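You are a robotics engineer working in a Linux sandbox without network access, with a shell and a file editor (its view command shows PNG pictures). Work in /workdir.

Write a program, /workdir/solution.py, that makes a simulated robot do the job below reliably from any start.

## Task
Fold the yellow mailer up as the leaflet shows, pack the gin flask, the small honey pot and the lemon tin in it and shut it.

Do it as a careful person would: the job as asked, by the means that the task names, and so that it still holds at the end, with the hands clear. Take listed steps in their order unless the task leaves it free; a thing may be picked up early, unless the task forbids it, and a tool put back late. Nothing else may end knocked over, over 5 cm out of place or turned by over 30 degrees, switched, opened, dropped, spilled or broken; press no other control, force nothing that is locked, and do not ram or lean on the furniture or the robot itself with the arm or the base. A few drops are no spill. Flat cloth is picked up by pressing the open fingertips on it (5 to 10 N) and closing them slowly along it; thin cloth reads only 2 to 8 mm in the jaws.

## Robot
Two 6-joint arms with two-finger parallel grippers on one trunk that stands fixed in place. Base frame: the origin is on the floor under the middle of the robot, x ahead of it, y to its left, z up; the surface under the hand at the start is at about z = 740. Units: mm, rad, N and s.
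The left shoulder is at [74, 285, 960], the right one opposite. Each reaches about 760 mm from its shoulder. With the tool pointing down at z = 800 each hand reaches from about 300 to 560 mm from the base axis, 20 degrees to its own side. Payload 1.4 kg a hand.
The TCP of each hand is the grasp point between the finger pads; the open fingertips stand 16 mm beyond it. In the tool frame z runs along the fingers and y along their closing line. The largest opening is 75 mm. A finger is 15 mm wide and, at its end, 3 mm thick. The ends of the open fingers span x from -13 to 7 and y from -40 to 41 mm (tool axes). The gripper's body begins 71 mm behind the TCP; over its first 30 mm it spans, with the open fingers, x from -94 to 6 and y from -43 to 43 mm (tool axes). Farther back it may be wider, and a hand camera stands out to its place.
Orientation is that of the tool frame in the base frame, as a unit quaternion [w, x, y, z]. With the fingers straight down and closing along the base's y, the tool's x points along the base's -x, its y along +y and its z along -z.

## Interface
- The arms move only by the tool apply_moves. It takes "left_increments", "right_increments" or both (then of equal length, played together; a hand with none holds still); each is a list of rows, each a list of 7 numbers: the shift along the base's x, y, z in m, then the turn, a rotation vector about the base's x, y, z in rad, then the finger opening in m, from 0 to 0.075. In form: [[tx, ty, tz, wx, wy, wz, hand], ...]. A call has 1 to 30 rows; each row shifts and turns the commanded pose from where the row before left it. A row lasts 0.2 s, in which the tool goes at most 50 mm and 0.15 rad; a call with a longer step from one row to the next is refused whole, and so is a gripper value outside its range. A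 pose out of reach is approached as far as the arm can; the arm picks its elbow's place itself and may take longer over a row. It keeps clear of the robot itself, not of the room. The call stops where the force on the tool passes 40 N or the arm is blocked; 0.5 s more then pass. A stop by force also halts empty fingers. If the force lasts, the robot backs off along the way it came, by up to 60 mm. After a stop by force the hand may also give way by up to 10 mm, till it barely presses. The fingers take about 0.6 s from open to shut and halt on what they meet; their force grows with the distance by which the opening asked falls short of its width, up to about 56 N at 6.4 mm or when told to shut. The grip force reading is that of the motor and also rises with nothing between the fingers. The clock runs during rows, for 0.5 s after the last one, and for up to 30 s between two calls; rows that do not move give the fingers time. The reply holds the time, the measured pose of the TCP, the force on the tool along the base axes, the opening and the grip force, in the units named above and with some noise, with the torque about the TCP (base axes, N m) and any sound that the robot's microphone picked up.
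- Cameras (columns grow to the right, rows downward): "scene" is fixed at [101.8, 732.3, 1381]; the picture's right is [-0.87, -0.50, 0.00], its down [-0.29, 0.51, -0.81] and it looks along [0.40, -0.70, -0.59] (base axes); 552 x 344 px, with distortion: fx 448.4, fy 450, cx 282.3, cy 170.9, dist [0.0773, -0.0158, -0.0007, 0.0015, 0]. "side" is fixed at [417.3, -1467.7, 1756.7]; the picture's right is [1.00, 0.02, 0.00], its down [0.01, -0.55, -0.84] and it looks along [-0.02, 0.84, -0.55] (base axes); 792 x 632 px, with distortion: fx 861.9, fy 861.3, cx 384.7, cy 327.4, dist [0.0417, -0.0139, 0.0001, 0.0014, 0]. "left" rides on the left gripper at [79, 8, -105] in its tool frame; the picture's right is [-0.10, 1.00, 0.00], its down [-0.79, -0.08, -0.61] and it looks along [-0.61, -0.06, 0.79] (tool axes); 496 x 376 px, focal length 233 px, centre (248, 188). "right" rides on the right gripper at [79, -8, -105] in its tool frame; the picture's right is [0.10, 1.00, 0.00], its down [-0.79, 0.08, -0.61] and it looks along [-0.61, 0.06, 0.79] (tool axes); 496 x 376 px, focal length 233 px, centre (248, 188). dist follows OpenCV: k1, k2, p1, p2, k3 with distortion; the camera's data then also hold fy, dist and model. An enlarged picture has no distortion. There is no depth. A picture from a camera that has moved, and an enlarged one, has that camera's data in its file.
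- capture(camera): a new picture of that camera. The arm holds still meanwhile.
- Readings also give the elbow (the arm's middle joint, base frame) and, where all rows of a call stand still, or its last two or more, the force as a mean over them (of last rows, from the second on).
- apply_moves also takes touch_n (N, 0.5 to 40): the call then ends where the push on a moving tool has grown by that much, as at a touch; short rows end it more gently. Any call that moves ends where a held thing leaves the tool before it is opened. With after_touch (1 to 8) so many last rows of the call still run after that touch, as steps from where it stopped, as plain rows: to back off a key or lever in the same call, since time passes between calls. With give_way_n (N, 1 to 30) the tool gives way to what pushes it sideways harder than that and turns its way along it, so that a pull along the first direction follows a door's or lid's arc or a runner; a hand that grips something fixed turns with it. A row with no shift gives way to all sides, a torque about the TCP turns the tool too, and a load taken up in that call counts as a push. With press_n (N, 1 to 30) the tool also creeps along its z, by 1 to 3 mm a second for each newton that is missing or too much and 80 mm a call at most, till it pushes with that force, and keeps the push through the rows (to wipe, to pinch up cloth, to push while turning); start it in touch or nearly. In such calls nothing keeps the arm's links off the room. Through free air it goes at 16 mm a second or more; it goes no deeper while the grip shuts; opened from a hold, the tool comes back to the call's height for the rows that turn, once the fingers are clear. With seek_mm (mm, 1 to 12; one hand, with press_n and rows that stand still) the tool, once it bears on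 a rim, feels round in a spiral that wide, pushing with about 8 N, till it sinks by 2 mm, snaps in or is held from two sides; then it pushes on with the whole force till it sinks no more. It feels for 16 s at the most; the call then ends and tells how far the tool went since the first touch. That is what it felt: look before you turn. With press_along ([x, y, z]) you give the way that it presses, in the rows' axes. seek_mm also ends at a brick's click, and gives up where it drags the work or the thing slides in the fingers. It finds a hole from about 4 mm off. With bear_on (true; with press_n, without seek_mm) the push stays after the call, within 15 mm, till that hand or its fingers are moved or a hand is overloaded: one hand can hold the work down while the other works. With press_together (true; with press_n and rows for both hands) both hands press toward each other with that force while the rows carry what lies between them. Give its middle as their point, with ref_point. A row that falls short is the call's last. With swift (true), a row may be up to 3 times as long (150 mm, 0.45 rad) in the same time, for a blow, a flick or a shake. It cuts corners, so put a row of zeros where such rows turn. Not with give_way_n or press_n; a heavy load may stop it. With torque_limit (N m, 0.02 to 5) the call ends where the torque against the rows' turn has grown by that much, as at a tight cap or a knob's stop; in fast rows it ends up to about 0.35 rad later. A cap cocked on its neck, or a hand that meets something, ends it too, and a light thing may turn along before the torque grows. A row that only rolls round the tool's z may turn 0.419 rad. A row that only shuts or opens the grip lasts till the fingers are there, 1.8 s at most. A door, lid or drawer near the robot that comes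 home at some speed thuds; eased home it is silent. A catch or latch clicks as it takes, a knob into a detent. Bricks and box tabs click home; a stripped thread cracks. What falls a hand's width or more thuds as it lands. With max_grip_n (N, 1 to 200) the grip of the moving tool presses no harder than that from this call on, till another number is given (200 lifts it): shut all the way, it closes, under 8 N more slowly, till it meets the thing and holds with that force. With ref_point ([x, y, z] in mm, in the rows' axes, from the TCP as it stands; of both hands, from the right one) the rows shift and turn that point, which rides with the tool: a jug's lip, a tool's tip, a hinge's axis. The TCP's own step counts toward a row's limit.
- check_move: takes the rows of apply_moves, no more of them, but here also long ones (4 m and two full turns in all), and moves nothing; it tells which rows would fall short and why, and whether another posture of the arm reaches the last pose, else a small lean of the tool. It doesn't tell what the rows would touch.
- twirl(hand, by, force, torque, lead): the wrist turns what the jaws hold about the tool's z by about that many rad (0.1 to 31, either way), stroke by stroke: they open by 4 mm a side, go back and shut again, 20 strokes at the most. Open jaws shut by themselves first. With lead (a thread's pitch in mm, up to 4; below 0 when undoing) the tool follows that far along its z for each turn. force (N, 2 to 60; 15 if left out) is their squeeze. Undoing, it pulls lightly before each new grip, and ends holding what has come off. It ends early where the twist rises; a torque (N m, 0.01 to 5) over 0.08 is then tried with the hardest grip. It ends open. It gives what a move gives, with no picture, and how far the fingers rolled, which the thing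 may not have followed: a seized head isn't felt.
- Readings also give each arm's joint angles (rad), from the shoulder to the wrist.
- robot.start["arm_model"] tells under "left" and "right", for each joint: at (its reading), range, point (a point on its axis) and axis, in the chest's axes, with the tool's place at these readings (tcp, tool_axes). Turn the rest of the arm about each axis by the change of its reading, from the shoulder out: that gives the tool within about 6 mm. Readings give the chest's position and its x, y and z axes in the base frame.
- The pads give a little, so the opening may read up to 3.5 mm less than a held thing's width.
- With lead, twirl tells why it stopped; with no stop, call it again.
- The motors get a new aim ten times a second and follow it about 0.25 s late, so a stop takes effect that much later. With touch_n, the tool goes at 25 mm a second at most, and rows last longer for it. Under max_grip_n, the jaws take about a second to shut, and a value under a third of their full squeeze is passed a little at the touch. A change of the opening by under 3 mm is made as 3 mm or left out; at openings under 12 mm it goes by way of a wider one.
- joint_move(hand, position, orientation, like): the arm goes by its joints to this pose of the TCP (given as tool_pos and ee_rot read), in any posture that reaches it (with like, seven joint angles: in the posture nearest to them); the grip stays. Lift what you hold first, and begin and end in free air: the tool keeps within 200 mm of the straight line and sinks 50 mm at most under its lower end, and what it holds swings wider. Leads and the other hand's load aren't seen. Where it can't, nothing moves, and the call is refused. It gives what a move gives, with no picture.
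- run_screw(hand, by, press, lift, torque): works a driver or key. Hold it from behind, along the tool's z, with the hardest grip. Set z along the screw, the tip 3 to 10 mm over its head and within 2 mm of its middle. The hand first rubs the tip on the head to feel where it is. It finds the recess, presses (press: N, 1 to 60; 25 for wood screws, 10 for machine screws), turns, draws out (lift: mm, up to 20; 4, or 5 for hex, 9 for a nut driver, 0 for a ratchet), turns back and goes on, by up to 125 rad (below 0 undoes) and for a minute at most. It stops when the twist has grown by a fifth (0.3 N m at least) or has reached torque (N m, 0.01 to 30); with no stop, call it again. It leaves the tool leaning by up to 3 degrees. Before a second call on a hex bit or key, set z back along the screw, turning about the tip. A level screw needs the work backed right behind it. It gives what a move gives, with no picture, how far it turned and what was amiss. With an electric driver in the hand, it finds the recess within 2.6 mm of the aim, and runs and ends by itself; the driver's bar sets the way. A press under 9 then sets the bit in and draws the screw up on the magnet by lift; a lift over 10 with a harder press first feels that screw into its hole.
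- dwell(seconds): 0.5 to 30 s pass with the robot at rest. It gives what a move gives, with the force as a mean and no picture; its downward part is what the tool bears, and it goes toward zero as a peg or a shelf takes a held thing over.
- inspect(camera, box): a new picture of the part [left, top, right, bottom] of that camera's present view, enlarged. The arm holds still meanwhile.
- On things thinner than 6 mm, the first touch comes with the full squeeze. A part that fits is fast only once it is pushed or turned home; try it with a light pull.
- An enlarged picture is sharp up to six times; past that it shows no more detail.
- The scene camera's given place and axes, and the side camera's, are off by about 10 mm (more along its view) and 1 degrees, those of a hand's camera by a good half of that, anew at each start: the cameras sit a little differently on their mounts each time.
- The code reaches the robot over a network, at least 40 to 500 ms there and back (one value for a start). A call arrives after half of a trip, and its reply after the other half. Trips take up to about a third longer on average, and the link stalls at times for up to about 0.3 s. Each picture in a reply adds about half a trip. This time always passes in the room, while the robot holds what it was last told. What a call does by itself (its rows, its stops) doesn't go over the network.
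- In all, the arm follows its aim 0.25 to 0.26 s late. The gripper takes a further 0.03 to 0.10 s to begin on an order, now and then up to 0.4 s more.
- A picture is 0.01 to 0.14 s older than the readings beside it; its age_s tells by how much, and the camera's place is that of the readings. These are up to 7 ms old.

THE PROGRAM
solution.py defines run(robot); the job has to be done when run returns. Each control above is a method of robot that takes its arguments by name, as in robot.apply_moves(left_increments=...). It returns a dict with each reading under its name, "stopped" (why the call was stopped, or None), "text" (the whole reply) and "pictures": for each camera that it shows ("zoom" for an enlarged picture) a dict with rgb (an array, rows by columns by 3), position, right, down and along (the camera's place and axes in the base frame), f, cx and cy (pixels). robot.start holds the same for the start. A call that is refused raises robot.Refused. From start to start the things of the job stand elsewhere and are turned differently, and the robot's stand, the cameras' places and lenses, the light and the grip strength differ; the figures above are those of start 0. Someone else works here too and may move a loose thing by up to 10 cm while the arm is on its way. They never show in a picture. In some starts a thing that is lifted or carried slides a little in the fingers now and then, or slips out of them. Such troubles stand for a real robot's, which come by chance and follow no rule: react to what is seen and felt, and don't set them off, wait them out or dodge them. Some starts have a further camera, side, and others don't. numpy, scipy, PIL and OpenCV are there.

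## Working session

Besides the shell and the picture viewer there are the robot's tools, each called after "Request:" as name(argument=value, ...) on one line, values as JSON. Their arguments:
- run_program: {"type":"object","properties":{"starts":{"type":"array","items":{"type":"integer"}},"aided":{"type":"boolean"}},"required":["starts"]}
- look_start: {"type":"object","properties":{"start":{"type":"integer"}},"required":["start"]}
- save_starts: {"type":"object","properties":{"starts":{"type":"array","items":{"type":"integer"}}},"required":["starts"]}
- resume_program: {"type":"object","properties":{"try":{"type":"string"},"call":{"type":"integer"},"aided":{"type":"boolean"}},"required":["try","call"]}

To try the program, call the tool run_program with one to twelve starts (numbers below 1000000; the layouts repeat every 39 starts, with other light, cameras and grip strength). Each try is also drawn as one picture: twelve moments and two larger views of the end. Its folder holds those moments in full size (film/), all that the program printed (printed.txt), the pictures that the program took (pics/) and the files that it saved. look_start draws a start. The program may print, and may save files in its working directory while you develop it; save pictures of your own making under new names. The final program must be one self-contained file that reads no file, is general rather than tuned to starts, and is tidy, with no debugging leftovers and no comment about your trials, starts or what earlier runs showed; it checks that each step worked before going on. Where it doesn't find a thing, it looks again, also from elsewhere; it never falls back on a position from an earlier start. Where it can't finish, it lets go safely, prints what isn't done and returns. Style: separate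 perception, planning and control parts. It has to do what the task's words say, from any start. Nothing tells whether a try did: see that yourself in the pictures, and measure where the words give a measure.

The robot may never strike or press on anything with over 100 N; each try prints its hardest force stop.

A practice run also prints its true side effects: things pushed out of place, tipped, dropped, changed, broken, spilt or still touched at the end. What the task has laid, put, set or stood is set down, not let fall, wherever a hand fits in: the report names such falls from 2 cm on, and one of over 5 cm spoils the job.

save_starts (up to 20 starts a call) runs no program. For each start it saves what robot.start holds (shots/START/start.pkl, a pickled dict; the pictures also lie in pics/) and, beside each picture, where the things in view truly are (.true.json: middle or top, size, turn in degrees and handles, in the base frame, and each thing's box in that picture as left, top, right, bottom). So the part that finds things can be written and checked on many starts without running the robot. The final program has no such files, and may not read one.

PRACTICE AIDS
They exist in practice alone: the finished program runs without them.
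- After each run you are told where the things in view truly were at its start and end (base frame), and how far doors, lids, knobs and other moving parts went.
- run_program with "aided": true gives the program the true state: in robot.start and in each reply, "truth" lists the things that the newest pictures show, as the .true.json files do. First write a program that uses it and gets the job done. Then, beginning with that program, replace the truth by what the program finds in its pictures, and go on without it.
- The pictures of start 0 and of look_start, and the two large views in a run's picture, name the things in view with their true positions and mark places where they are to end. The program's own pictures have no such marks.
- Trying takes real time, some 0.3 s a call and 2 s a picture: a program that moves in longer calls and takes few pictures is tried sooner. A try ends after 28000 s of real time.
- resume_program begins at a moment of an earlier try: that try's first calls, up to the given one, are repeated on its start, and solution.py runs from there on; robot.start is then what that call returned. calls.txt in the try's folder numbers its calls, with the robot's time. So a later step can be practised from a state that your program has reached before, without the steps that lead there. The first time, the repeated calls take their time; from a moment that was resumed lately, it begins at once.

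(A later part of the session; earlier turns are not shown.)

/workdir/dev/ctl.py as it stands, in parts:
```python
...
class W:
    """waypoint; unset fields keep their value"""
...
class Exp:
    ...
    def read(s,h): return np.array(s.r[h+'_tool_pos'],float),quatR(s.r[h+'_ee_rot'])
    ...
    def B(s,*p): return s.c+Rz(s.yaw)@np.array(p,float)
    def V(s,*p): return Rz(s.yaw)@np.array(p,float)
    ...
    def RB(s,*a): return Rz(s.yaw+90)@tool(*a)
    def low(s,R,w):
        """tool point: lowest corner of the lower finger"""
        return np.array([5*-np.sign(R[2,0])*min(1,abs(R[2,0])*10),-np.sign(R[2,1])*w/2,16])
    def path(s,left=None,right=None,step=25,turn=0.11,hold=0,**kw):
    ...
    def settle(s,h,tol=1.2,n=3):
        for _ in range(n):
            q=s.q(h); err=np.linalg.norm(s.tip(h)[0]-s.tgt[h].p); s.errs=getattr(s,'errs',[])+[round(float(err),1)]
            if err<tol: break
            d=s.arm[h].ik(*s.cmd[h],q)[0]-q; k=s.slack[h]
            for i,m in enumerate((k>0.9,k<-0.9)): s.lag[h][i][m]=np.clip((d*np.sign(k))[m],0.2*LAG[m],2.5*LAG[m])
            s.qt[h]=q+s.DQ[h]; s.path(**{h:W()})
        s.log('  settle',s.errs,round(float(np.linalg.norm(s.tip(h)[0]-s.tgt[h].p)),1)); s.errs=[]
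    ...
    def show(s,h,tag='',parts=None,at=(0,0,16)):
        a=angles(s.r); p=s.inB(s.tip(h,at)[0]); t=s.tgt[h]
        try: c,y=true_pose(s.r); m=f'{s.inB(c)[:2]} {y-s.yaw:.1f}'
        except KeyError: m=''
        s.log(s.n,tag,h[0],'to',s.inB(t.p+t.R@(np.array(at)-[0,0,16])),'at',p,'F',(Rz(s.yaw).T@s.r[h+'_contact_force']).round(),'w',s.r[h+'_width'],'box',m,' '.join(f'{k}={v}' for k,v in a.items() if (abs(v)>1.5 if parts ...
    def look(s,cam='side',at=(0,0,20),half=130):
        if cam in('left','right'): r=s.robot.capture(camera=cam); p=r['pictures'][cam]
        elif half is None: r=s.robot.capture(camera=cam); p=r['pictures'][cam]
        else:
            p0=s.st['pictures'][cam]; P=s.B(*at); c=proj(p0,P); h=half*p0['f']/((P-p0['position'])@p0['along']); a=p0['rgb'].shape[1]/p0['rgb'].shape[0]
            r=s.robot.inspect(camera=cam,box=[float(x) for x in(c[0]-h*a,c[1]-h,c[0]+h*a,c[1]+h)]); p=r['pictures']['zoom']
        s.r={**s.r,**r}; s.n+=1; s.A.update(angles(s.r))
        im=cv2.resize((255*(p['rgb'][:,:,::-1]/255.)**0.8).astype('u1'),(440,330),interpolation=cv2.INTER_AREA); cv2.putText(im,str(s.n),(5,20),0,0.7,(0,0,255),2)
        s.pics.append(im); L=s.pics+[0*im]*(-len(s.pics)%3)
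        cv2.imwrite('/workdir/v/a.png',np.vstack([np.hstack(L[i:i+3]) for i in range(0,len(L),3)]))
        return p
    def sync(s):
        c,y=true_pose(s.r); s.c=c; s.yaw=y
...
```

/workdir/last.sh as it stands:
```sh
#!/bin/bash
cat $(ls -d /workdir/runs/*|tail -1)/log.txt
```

Request:
run_program(starts=[0], aided=true)

```text
start 0: the program ran to its end; ended at 49 s after 31 calls; force stops 0; side effects: kit box is still touched; kit box front is still touched; kit box back is still touched; picture: runs/028_start0/film.png
truly, at the start (base frame, mm): yellow mailer middle [398.0, -63.0, 741.0], turned -98.0 degrees; gin flask middle [425.0, 259.0, 751.0], turned 180.0 degrees; yellow mailer inside top [402.0, -63.0, 743.0], turned -98.0 degrees; small honey pot middle [303.0, -439.0, 756.0], turned 156.0 degrees; lemon tin middle [421.0, -387.0, 749.0], turned 136.0 degrees; yellow mailer left front ear middle [334.0, 62.0, 741.0], turned to -0.0 degrees (shut 90.0, open 0.0); yellow mailer front wall middle [317.0, -50.0, 741.0], turned to 0.0 degrees (shut 90.0, open 0.0); yellow mailer left outer wall middle [416.0, 59.0, 741.0], turned to -0.0 degrees (shut 90.0, open 0.0); yellow mailer left wall top middle [421.0, 91.0, 741.0], turned to 0.0 degrees (shut 90.0, open 0.0); yellow mailer right inner wall middle [371.0, -247.0, 741.0], turned to 0.0 degrees (shut 90.0, open 0.0); yellow mailer right wall top middle [376.0, -216.0, 741.0], turned to 0.0 degrees (shut 90.0, open 0.0); yellow mailer right front ear middle [301.0, -163.0, 741.0], turned to -0.0 degrees (shut 90.0, open 0.0); yellow mailer right outer wall middle [381.0, -184.0, 741.0], turned to -0.0 degrees (shut 90.0, open 0.0); yellow mailer left inner wall middle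 [426.0, 122.0, 741.0], turned to 0.0 degrees (shut 90.0, open 0.0); yellow mailer left back ear middle [496.0, 38.0, 741.0], turned to 0.0 degrees (shut 90.0, open 0.0); yellow mailer right back ear middle [463.0, -187.0, 741.0], turned to 0.0 degrees (shut 90.0, open 0.0)
truly, at the end (base frame, mm): yellow mailer middle [406.0, -65.0, 741.0], turned -95.0 degrees; gin flask middle [425.0, 259.0, 751.0], turned 180.0 degrees; yellow mailer inside top [410.0, -65.0, 743.0], turned -95.0 degrees; small honey pot middle [303.0, -439.0, 756.0], turned 156.0 degrees; lemon tin middle [421.0, -387.0, 749.0], turned 136.0 degrees; yellow mailer front wall middle [323.0, -58.0, 741.0], turned to -0.0 degrees (shut 90.0, open 0.0); yellow mailer left outer wall middle [416.0, 57.0, 742.0], turned to 0.0 degrees (shut 90.0, open 0.0); yellow mailer right front ear middle [314.0, -171.0, 742.0], turned to 0.6 degrees (shut 90.0, open 0.0); yellow mailer left back ear middle [497.0, 41.0, 742.0], turned to 0.1 degrees (shut 90.0, open 0.0); yellow mailer back wall middle [488.0, -72.0, 741.0], turned to 0.0 degrees (shut 90.0, open 0.0); yellow mailer left wall top middle [419.0, 89.0, 742.0], turned to -0.0 degrees (shut 90.0, open 0.0); yellow mailer left front ear middle [334.0, 55.0, 741.0], turned to 0.0 degrees (shut 90.0, open 0.0); yellow mailer right outer wall middle [395.0, -187.0, 742.0], turned to 0.2 degrees (shut 90.0, open 0.0); yellow mailer left inner wall middle [422.0, 121.0, 742.0], turned to -0.0 degrees (shut 90.0, open 0.0); yellow mailer right wall top middle [392.0, -219.0, 742.0], turned to -0.0 degrees (shut 90.0, open 0.0); yellow mailer left lid wing middle [579.0, 23.0, 742.0], turned to 0.0 degrees (shut 90.0, open 0.0)
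truly, parts that move: yellow mailer left front ear turns from 90 (shut) to 0 (open) degrees: -0 at the start, -0 to -0 on the way, 0 at the end; yellow mailer front wall turns from 90 (shut) to 0 (open) degrees: 0 at the start, 0 to 8.1 on the way, -0 at the end; yellow mailer left outer wall turns from 90 (shut) to 0 (open) degrees: -0 at the start, -0 to 0.1 on the way, 0 at the end; yellow mailer left wall top turns from 90 (shut) to 0 (open) degrees: 0 at the start, 0 to 0 on the way, -0 at the end; yellow mailer right inner wall turns from 90 (shut) to 0 (open) degrees: 0 at the start, 0 to 0 on the way, 0 at the end; yellow mailer right wall top turns from 90 (shut) to 0 (open) degrees: 0 at the start, 0 to 0 on the way, -0 at the end; yellow mailer right front ear turns from 90 (shut) to 0 (open) degrees: -0 at the start, -0 to 0.6 on the way, 0.6 at the end; yellow mailer right outer wall turns from 90 (shut) to 0 (open) degrees: -0 at the start, -0 to 0.6 on the way, 0.2 at the end
ERR stopped
```

```bash
cd /workdir; ./last.sh
```

```text
2  l to [-45.  25.   4.] at [-51.2  19.1  -1.2] F [ 1. -0. 22.] w 69.7 box [ 0.4 -0.2] 0.2 
MARK held call 2
  settle [4.5, 1.1] 1.1
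5 (15, 15, 10) r to [  45. -111.   -1.] at [ 38.2 -76.1  12.5] F [ 2. -2. -1.] w 30.1 box [0.4 4.1] 1.9 
     -> [-0.0, -1.0, -0.0, -1.9, -0.0, 0.5, -0.0]
  settle [1.9, 1.8, 1.9] 2.1
15 (0, 15, 6) r to [  45. -111.   -1.] at [  45.1 -107.7    1.2] F [-1. -6.  0.] w 30.6 box [0. 0.] 0.0 
     -> [2.7, -5.3, 0.9, -1.2, 0.9, 1.3, 0.8]
  settle [0.8] 0.8
22 (0, 15, 10) r to [  45. -111.   -1.] at [  46.9 -104.8    1.8] F [ 2. -9.  0.] w 30.8 box [0.8 2.1] 1.1 
     -> [4.0, -6.1, 8.1, -6.4, -0.0, -1.7, -0.0]
  settle [1.5, 1.0] 1.0
TEXT ['right hand out of reach, approached as far as the arm can: row 8 (row 8: the arm would meet the other arm; short by 12.0 mm and 0.035 rad)']
```

```bash
cd /workdir; python3 - <<'E'
s=open('dev/ctl.py').read()
s=s.replace("        if cam in('left','right'): r=s.robot.capture","""        if cam in('left','right') and half<100:
            sg=1 if cam=='right' else -1; d=np.array(at)-[79,-8*sg,-105]; z=d@[-.61,.06*sg,.79]; u=248+233*(d@[.1*sg,1,0])/z; v=188+233*(d@[-.79,.08*sg,-.61])/z; k=233*half/z
            r=s.robot.inspect(camera=cam,box=[u-k*1.32,v-k,u+k*1.32,v+k]); p=r['pictures']['zoom']
        elif cam in('left','right'): r=s.robot.capture""")
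open('dev/ctl.py','w').write(s)
E
cat > solution.py <<'E'
import sys; sys.path.insert(0,'/workdir/dev')
from ctl import *
@guard
def run(robot):
    e=Exp(robot,'028_start0/held'); B=e.B; V=e.V; P=['front']; X=45
    def arc(t,r,f=0): t=np.radians(t); u=np.array([0,-np.cos(t),np.sin(t)]); return W(B(X,-54,0)+V(*u)*r,F=-V(*u)*f,at=a)
    for pitch,roll,F in((0,15,6),):
        w=30 if roll>10 else 44; R=e.RB(90,pitch,-roll); a=e.low(R,w); e.sync()
        e.path(right=[W(B(X,-125,25),R,w,at=a,F=(0,0,0)),W(B(X,-116,7),at=a)],step=15); e.settle('right')
        e.path(right=[W(B(X,-116,-1),at=a),W(F=V(0,0,-6))],step=3); e.look('right',a,12)
        e.path(right=[W(B(X,-111,-1),at=a,F=V(0,F*0.7,-6)),W(F=V(0,F,-3)),W(F=V(0,F,0))],step=3); e.show('right',(pitch,roll,F),at=a); e.look('right',a,12); e.look('side',(X,-111,0),15)
        for t in(3,5,7):
            e.path(right=arc(t,57,F),step=3); e.show('right',t,P,at=a); e.look('right',a,12)
        e.path(right=arc(15,75)); e.A={}
E
```

```text
(no output)
```

Request:
resume_program(try="028_start0", call=2, aided=true)

```text
start 0: the program ran to its end; ended at 18 s after 15 calls; force stops 0; side effects: kit box is still touched; kit box back is still touched; picture: runs/029_start0/film.png
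truly, at the start (base frame, mm): yellow mailer middle [398.0, -63.0, 741.0], turned -98.0 degrees; gin flask middle [425.0, 259.0, 751.0], turned 180.0 degrees; yellow mailer inside top [402.0, -63.0, 743.0], turned -98.0 degrees; small honey pot middle [303.0, -439.0, 756.0], turned 156.0 degrees; lemon tin middle [421.0, -387.0, 749.0], turned 136.0 degrees; yellow mailer left front ear middle [334.0, 62.0, 741.0], turned to -0.0 degrees (shut 90.0, open 0.0); yellow mailer front wall middle [317.0, -50.0, 741.0], turned to 0.0 degrees (shut 90.0, open 0.0); yellow mailer left outer wall middle [416.0, 59.0, 741.0], turned to -0.0 degrees (shut 90.0, open 0.0); yellow mailer left wall top middle [421.0, 91.0, 741.0], turned to 0.0 degrees (shut 90.0, open 0.0); yellow mailer right inner wall middle [371.0, -247.0, 741.0], turned to 0.0 degrees (shut 90.0, open 0.0); yellow mailer right wall top middle [376.0, -216.0, 741.0], turned to 0.0 degrees (shut 90.0, open 0.0); yellow mailer right front ear middle [301.0, -163.0, 741.0], turned to -0.0 degrees (shut 90.0, open 0.0); yellow mailer right outer wall middle [381.0, -184.0, 741.0], turned to -0.0 degrees (shut 90.0, open 0.0); yellow mailer left inner wall middle [426.0, 122.0, 741.0], turned to 0.0 degrees (shut 90.0, open 0.0); yellow mailer left back ear middle [496.0, 38.0, 741.0], turned to 0.0 degrees (shut 90.0, open 0.0); yellow mailer right back ear middle [463.0, -187.0, 741.0], turned to 0.0 degrees (shut 90.0, open 0.0)
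truly, at the end (base frame, mm): yellow mailer middle [399.0, -63.0, 741.0], turned -98.0 degrees; gin flask middle [425.0, 259.0, 751.0], turned 180.0 degrees; yellow mailer inside top [403.0, -63.0, 743.0], turned -98.0 degrees; small honey pot middle [303.0, -439.0, 756.0], turned 156.0 degrees; lemon tin middle [421.0, -387.0, 749.0], turned 136.0 degrees; yellow mailer front wall middle [317.0, -51.0, 742.0], turned to 0.9 degrees (shut 90.0, open 0.0); yellow mailer left outer wall middle [416.0, 59.0, 741.0], turned to 0.0 degrees (shut 90.0, open 0.0); yellow mailer right front ear middle [302.0, -163.0, 742.0], turned to -0.0 degrees (shut 90.0, open 0.0); yellow mailer left back ear middle [496.0, 38.0, 741.0], turned to 0.0 degrees (shut 90.0, open 0.0); yellow mailer back wall middle [481.0, -75.0, 741.0], turned to 0.0 degrees (shut 90.0, open 0.0); yellow mailer left wall top middle [421.0, 91.0, 742.0], turned to -0.0 degrees (shut 90.0, open 0.0); yellow mailer left front ear middle [334.0, 61.0, 742.0], turned to 0.0 degrees (shut 90.0, open 0.0); yellow mailer left inner wall middle [426.0, 122.0, 742.0], turned to -0.0 degrees (shut 90.0, open 0.0); yellow mailer right outer wall middle [381.0, -184.0, 742.0], turned to 0.0 degrees (shut 90.0, open 0.0); yellow mailer left lid wing middle [577.0, 16.0, 742.0], turned to 0.0 degrees (shut 90.0, open 0.0); yellow mailer lid middle [562.0, -86.0, 742.0], turned to -0.0 degrees (shut 90.0, open 0.0)
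truly, parts that move: yellow mailer left front ear turns from 90 (shut) to 0 (open) degrees: -0 at the start, -0 to -0 on the way, 0 at the end; yellow mailer front wall turns from 90 (shut) to 0 (open) degrees: 0 at the start, 0 to 2.2 on the way, 0.9 at the end; yellow mailer left outer wall turns from 90 (shut) to 0 (open) degrees: -0 at the start, -0 to -0 on the way, 0 at the end; yellow mailer left wall top turns from 90 (shut) to 0 (open) degrees: 0 at the start, 0 to 0 on the way, -0 at the end; yellow mailer right inner wall turns from 90 (shut) to 0 (open) degrees: 0 at the start, 0 to 0 on the way, 0 at the end; yellow mailer right wall top turns from 90 (shut) to 0 (open) degrees: 0 at the start, 0 to 0 on the way, -0 at the end; yellow mailer right front ear turns from 90 (shut) to 0 (open) degrees: -0 at the start, -0 to -0 on the way, -0 at the end; yellow mailer right outer wall turns from 90 (shut) to 0 (open) degrees: -0 at the start, -0 to -0 on the way, 0 at the end
```

```bash
cd /workdir; ./last.sh
```

```text
  settle [2.7, 2.1, 0.4] 0.4
6 (0, 15, 6) r to [  45. -111.   -1.] at [  45.5 -107.3    1.5] F [ 5. -7.  1.] w 30.6 box [-0.1  1. ] 0.0 
9 3 r to [  45.  -110.9    3. ] at [  45.5 -107.     3.6] F [ 0. -6. -4.] w 30.6 box [-0.1  1. ] 0.0 front=2.2
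11 5 r to [  45.  -110.8    5. ] at [ 43.1 -95.8   9.7] F [-1. -2. -3.] w 30.1 box [-0.1  1. ] 0.0 front=0.9
13 7 r to [  45.  -110.6    6.9] at [ 37.3 -83.9  17. ] F [-1. -1. -4.] w 30.1 box [-0.1  1. ] 0.0 front=0.9
```

View /workdir/v/a.png

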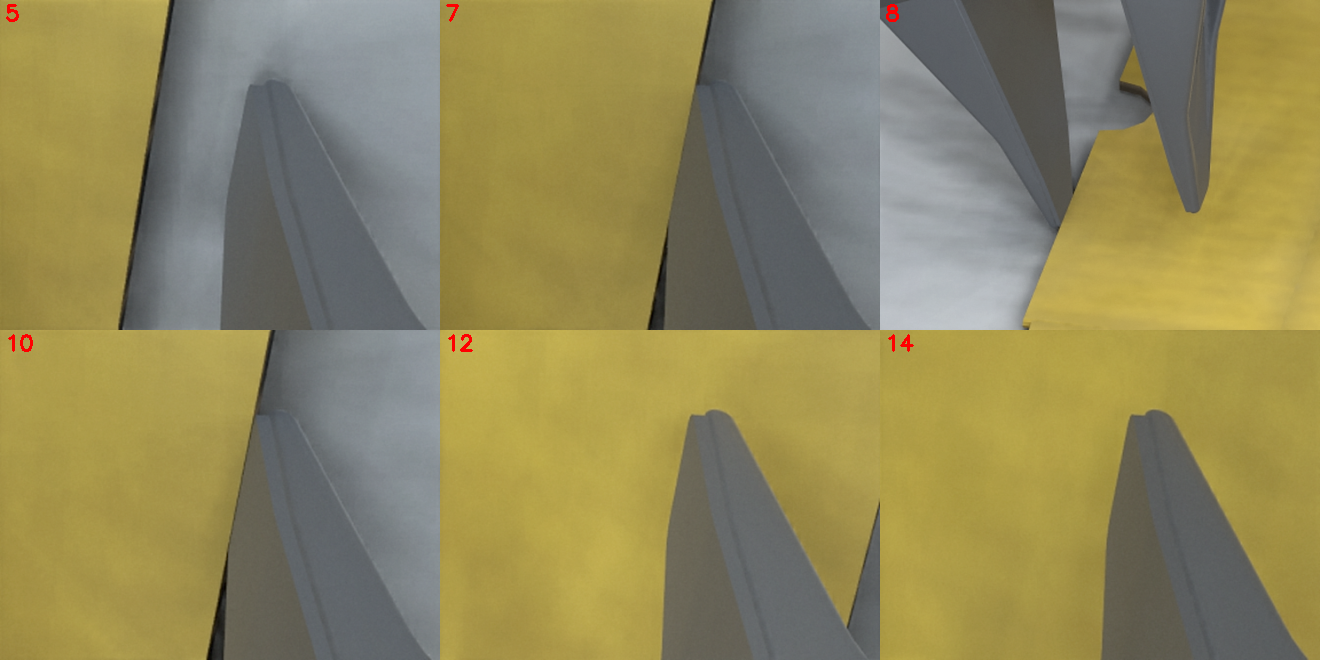

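```bash
cd /workdir; ls; cat dev/ctl.py
```

```text
dev
last.sh
pics
runs
shots
solution.py
start0
v
from model import *
STD=('clock','left_','right_','chest','left joints','right joints')
KP=np.array([80,80,80,12,10,10.]); LAG=np.array([5,13,10,8,6,5])*1e-3
class W:
    """waypoint; unset fields keep their value"""
    def __init__(s,p=None,R=None,w=None,F=None,at=None): s.p=p;s.R=R;s.w=w;s.F=F;s.at=at
class Exp:
    DQ={'right':np.radians([-1.3,-0.8,1.5,-1,-2.8,0.4]),'left':np.radians([-0.1,-1,2.1,-3,-1.3,-0.1])}
    def __init__(s,robot,state=None):
        s.robot=robot; s.r=robot.start; s.f=open('log.txt','w'); s.n=0; s.hist=[]; s.pics=[]
        s.st=pickle.load(open('/workdir/shots/0/start.pkl','rb'))
        s.arm={h:Arm(s.st['arm_model'][h]) for h in('left','right')}
        s.lag={h:np.array([LAG,LAG]) for h in s.arm}; s.c=np.array([398.3,-62.6,741.5]); s.yaw=-98.3; s.A={}
        if state: s.cmd,s.tgt,s.c,s.yaw,s.slack,s.r,s.A,s.qt=pickle.load(open('/workdir/runs/'+state+'.pkl','rb'))
        else:
            s.cmd={h:s.read(h) for h in s.arm}; s.slack={h:np.zeros(6) for h in s.arm}; s.qt={h:s.q(h)+s.DQ[h] for h in s.arm}
            s.tgt={h:W(*s.tip(h),s.r[h+'_width'],np.zeros(3)) for h in s.arm}
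    def log(s,*a): print(*a,file=s.f,flush=True)
    def mark(s,name):
        pickle.dump((s.cmd,s.tgt,s.c,s.yaw,s.slack,{k:v for k,v in s.r.items() if k!='pictures'},s.A,s.qt),open(name+'.pkl','wb')); s.log('MARK',name,'call',s.n)
    def read(s,h): return np.array(s.r[h+'_tool_pos'],float),quatR(s.r[h+'_ee_rot'])
    def q(s,h): return s.arm[h].ik(*s.read(h),q6(s.r,h))[0]
    def tip(s,h,at=(0,0,16)):
        p,R=s.arm[h].fk(s.q(h)+s.DQ[h]); return p+R@at,R
    def B(s,*p): return s.c+Rz(s.yaw)@np.array(p,float)
    def V(s,*p): return Rz(s.yaw)@np.array(p,float)
    def inB(s,p): return Rz(s.yaw).T@(p-s.c)
    def RB(s,*a): return Rz(s.yaw+90)@tool(*a)
    def low(s,R,w):
        """tool point: lowest corner of the lower finger"""
        return np.array([5*-np.sign(R[2,0])*min(1,abs(R[2,0])*10),-np.sign(R[2,1])*w/2,16])
    def path(s,left=None,right=None,step=25,turn=0.11,hold=0,**kw):
        P={h:(w if isinstance(w,list) else [w]) for h,w in(('left',left),('right',right)) if w is not None}
        seq={h:[] for h in P}; qs={h:[] for h in P}
        for k in range(max(len(w) for w in P.values())):
            N=1; seg={}
            for h,ws in P.items():
                c=s.tgt[h]; t=ws[min(k,len(ws)-1)]; R=c.R if t.R is None else t.R
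                p=c.p if t.p is None else t.p if t.at is None else t.p-R@(np.array(t.at)-[0,0,16])
                t=W(p,R,c.w if t.w is None else t.w,c.F if t.F is None else np.array(t.F,float))
                a=Rot.from_matrix(t.R@c.R.T).as_rotvec(); seg[h]=(c,t,a); s.tgt[h]=t
                N=max(N,int(np.ceil(max(np.linalg.norm(t.p-c.p)/step,np.linalg.norm(a)/turn,np.linalg.norm(t.F-c.F)/5))))
            for h,(c,t,a) in seg.items():
                A=s.arm[h]
                for f in np.arange(1,N+1)/N:
                    R=rv(a*f)@c.R; p=c.p+f*(t.p-c.p); q,err=A.ik(p-16*R[:,2],R,s.qt[h])
                    if err>2e-3: s.log('UNREACH',h,s.inB(p),err,np.degrees(q)); raise RuntimeError('unreachable')
                    s.slack[h]=np.clip(s.slack[h]+(q-s.qt[h])/0.002,-1,1); s.qt[h]=q
                    _,_,O,X=A.fk(q,True); tau=np.cross(X,p-O)@(c.F+f*(t.F-c.F))/1000
                    k=s.slack[h]; qc=q+np.where(k>0,s.lag[h][0],s.lag[h][1])*k+tau/KP
                    seq[h].append((*A.fk(qc-s.DQ[h]),t.w)); qs[h].append((q,t.w))
        mg=1e9
        for k in range(len(qs[h])):
            mg=min(mg,gap(*[spheres(s.arm[a],a,*(qs[a][k] if a in P else (s.qt[a],s.tgt[a].w))) for a in('left','right')]))
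        if mg<10: s.log('GAP',round(mg))
        if mg<-3: raise RuntimeError('arms too close')
        rows={h:[] for h in P}
        for h in P:
            for p,R,g in seq[h]+[seq[h][-1]]*hold:
                c=s.cmd[h]; rows[h].append([*((p-c[0])/1000),*Rot.from_matrix(R@c[1].T).as_rotvec(),g/1000]); s.cmd[h]=(p,R)
        X=np.hstack([rows[h] for h in P]); out=[]
        for x in X:
            x=x.reshape(-1,7).copy(); n=int(max(np.linalg.norm(x[:,:3],axis=1).max()/0.049,np.linalg.norm(x[:,3:6],axis=1).max()/0.148))+1
            x[:,:6]/=n; out+=[x]*n
        for k in range(0,len(out),30):
            s.r=s.robot.apply_moves(**{h+'_increments':[x[i].tolist() for x in out[k:k+30]] for i,h in enumerate(P)},**kw); s.n+=1
            ex=[l for l in s.r['text'].split('\n') if not l.startswith(STD)]
            if ex: s.log('TEXT',ex)
            s.A.update(angles(s.r))
            if s.r['stopped'] or any('short by' in l for l in ex):
                s.look('side'); raise RuntimeError('stopped')
        for h in P: s.hist.append((h,s.cmd[h],s.tgt[h].F,s.qt[h]-s.DQ[h],{k:v for k,v in s.r.items() if k.startswith(h)}))
        pickle.dump(s.hist,open('hist.pkl','wb'))
    def settle(s,h,tol=1.2,n=3):
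        for _ in range(n):
            q=s.q(h); err=np.linalg.norm(s.tip(h)[0]-s.tgt[h].p); s.errs=getattr(s,'errs',[])+[round(float(err),1)]
            if err<tol: break
            d=s.arm[h].ik(*s.cmd[h],q)[0]-q; k=s.slack[h]
            for i,m in enumerate((k>0.9,k<-0.9)): s.lag[h][i][m]=np.clip((d*np.sign(k))[m],0.2*LAG[m],2.5*LAG[m])
            s.qt[h]=q+s.DQ[h]; s.path(**{h:W()})
        s.log('  settle',s.errs,round(float(np.linalg.norm(s.tip(h)[0]-s.tgt[h].p)),1)); s.errs=[]
    def here(s,h):
        """take the measured pose as the planned one"""
        s.tgt[h].p,s.tgt[h].R=s.tip(h); s.qt[h]=s.q(h)+s.DQ[h]
    def show(s,h,tag='',parts=None,at=(0,0,16)):
        a=angles(s.r); p=s.inB(s.tip(h,at)[0]); t=s.tgt[h]
        try: c,y=true_pose(s.r); m=f'{s.inB(c)[:2]} {y-s.yaw:.1f}'
        except KeyError: m=''
        s.log(s.n,tag,h[0],'to',s.inB(t.p+t.R@(np.array(at)-[0,0,16])),'at',p,'F',(Rz(s.yaw).T@s.r[h+'_contact_force']).round(),'w',s.r[h+'_width'],'box',m,' '.join(f'{k}={v}' for k,v in a.items() if (abs(v)>1.5 if parts is None else k in parts)))
    def look(s,cam='side',at=(0,0,20),half=130):
        if cam in('left','right') and half<100:
            sg=1 if cam=='right' else -1; d=np.array(at)-[79,-8*sg,-105]; z=d@[-.61,.06*sg,.79]; u=248+233*(d@[.1*sg,1,0])/z; v=188+233*(d@[-.79,.08*sg,-.61])/z; k=233*half/z
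            r=s.robot.inspect(camera=cam,box=[u-k*1.32,v-k,u+k*1.32,v+k]); p=r['pictures']['zoom']
        elif cam in('left','right'): r=s.robot.capture(camera=cam); p=r['pictures'][cam]
        elif half is None: r=s.robot.capture(camera=cam); p=r['pictures'][cam]
        else:
            p0=s.st['pictures'][cam]; P=s.B(*at); c=proj(p0,P); h=half*p0['f']/((P-p0['position'])@p0['along']); a=p0['rgb'].shape[1]/p0['rgb'].shape[0]
            r=s.robot.inspect(camera=cam,box=[float(x) for x in(c[0]-h*a,c[1]-h,c[0]+h*a,c[1]+h)]); p=r['pictures']['zoom']
        s.r={**s.r,**r}; s.n+=1; s.A.update(angles(s.r))
        im=cv2.resize((255*(p['rgb'][:,:,::-1]/255.)**0.8).astype('u1'),(440,330),interpolation=cv2.INTER_AREA); cv2.putText(im,str(s.n),(5,20),0,0.7,(0,0,255),2)
        s.pics.append(im); L=s.pics+[0*im]*(-len(s.pics)%3)
        cv2.imwrite('/workdir/v/a.png',np.vstack([np.hstack(L[i:i+3]) for i in range(0,len(L),3)]))
        return p
    def sync(s):
        c,y=true_pose(s.r); s.c=c; s.yaw=y
def guard(f):
    def run(robot):
        try: f(robot)
        except RuntimeError as x: print('ERR',x)
    return run
```

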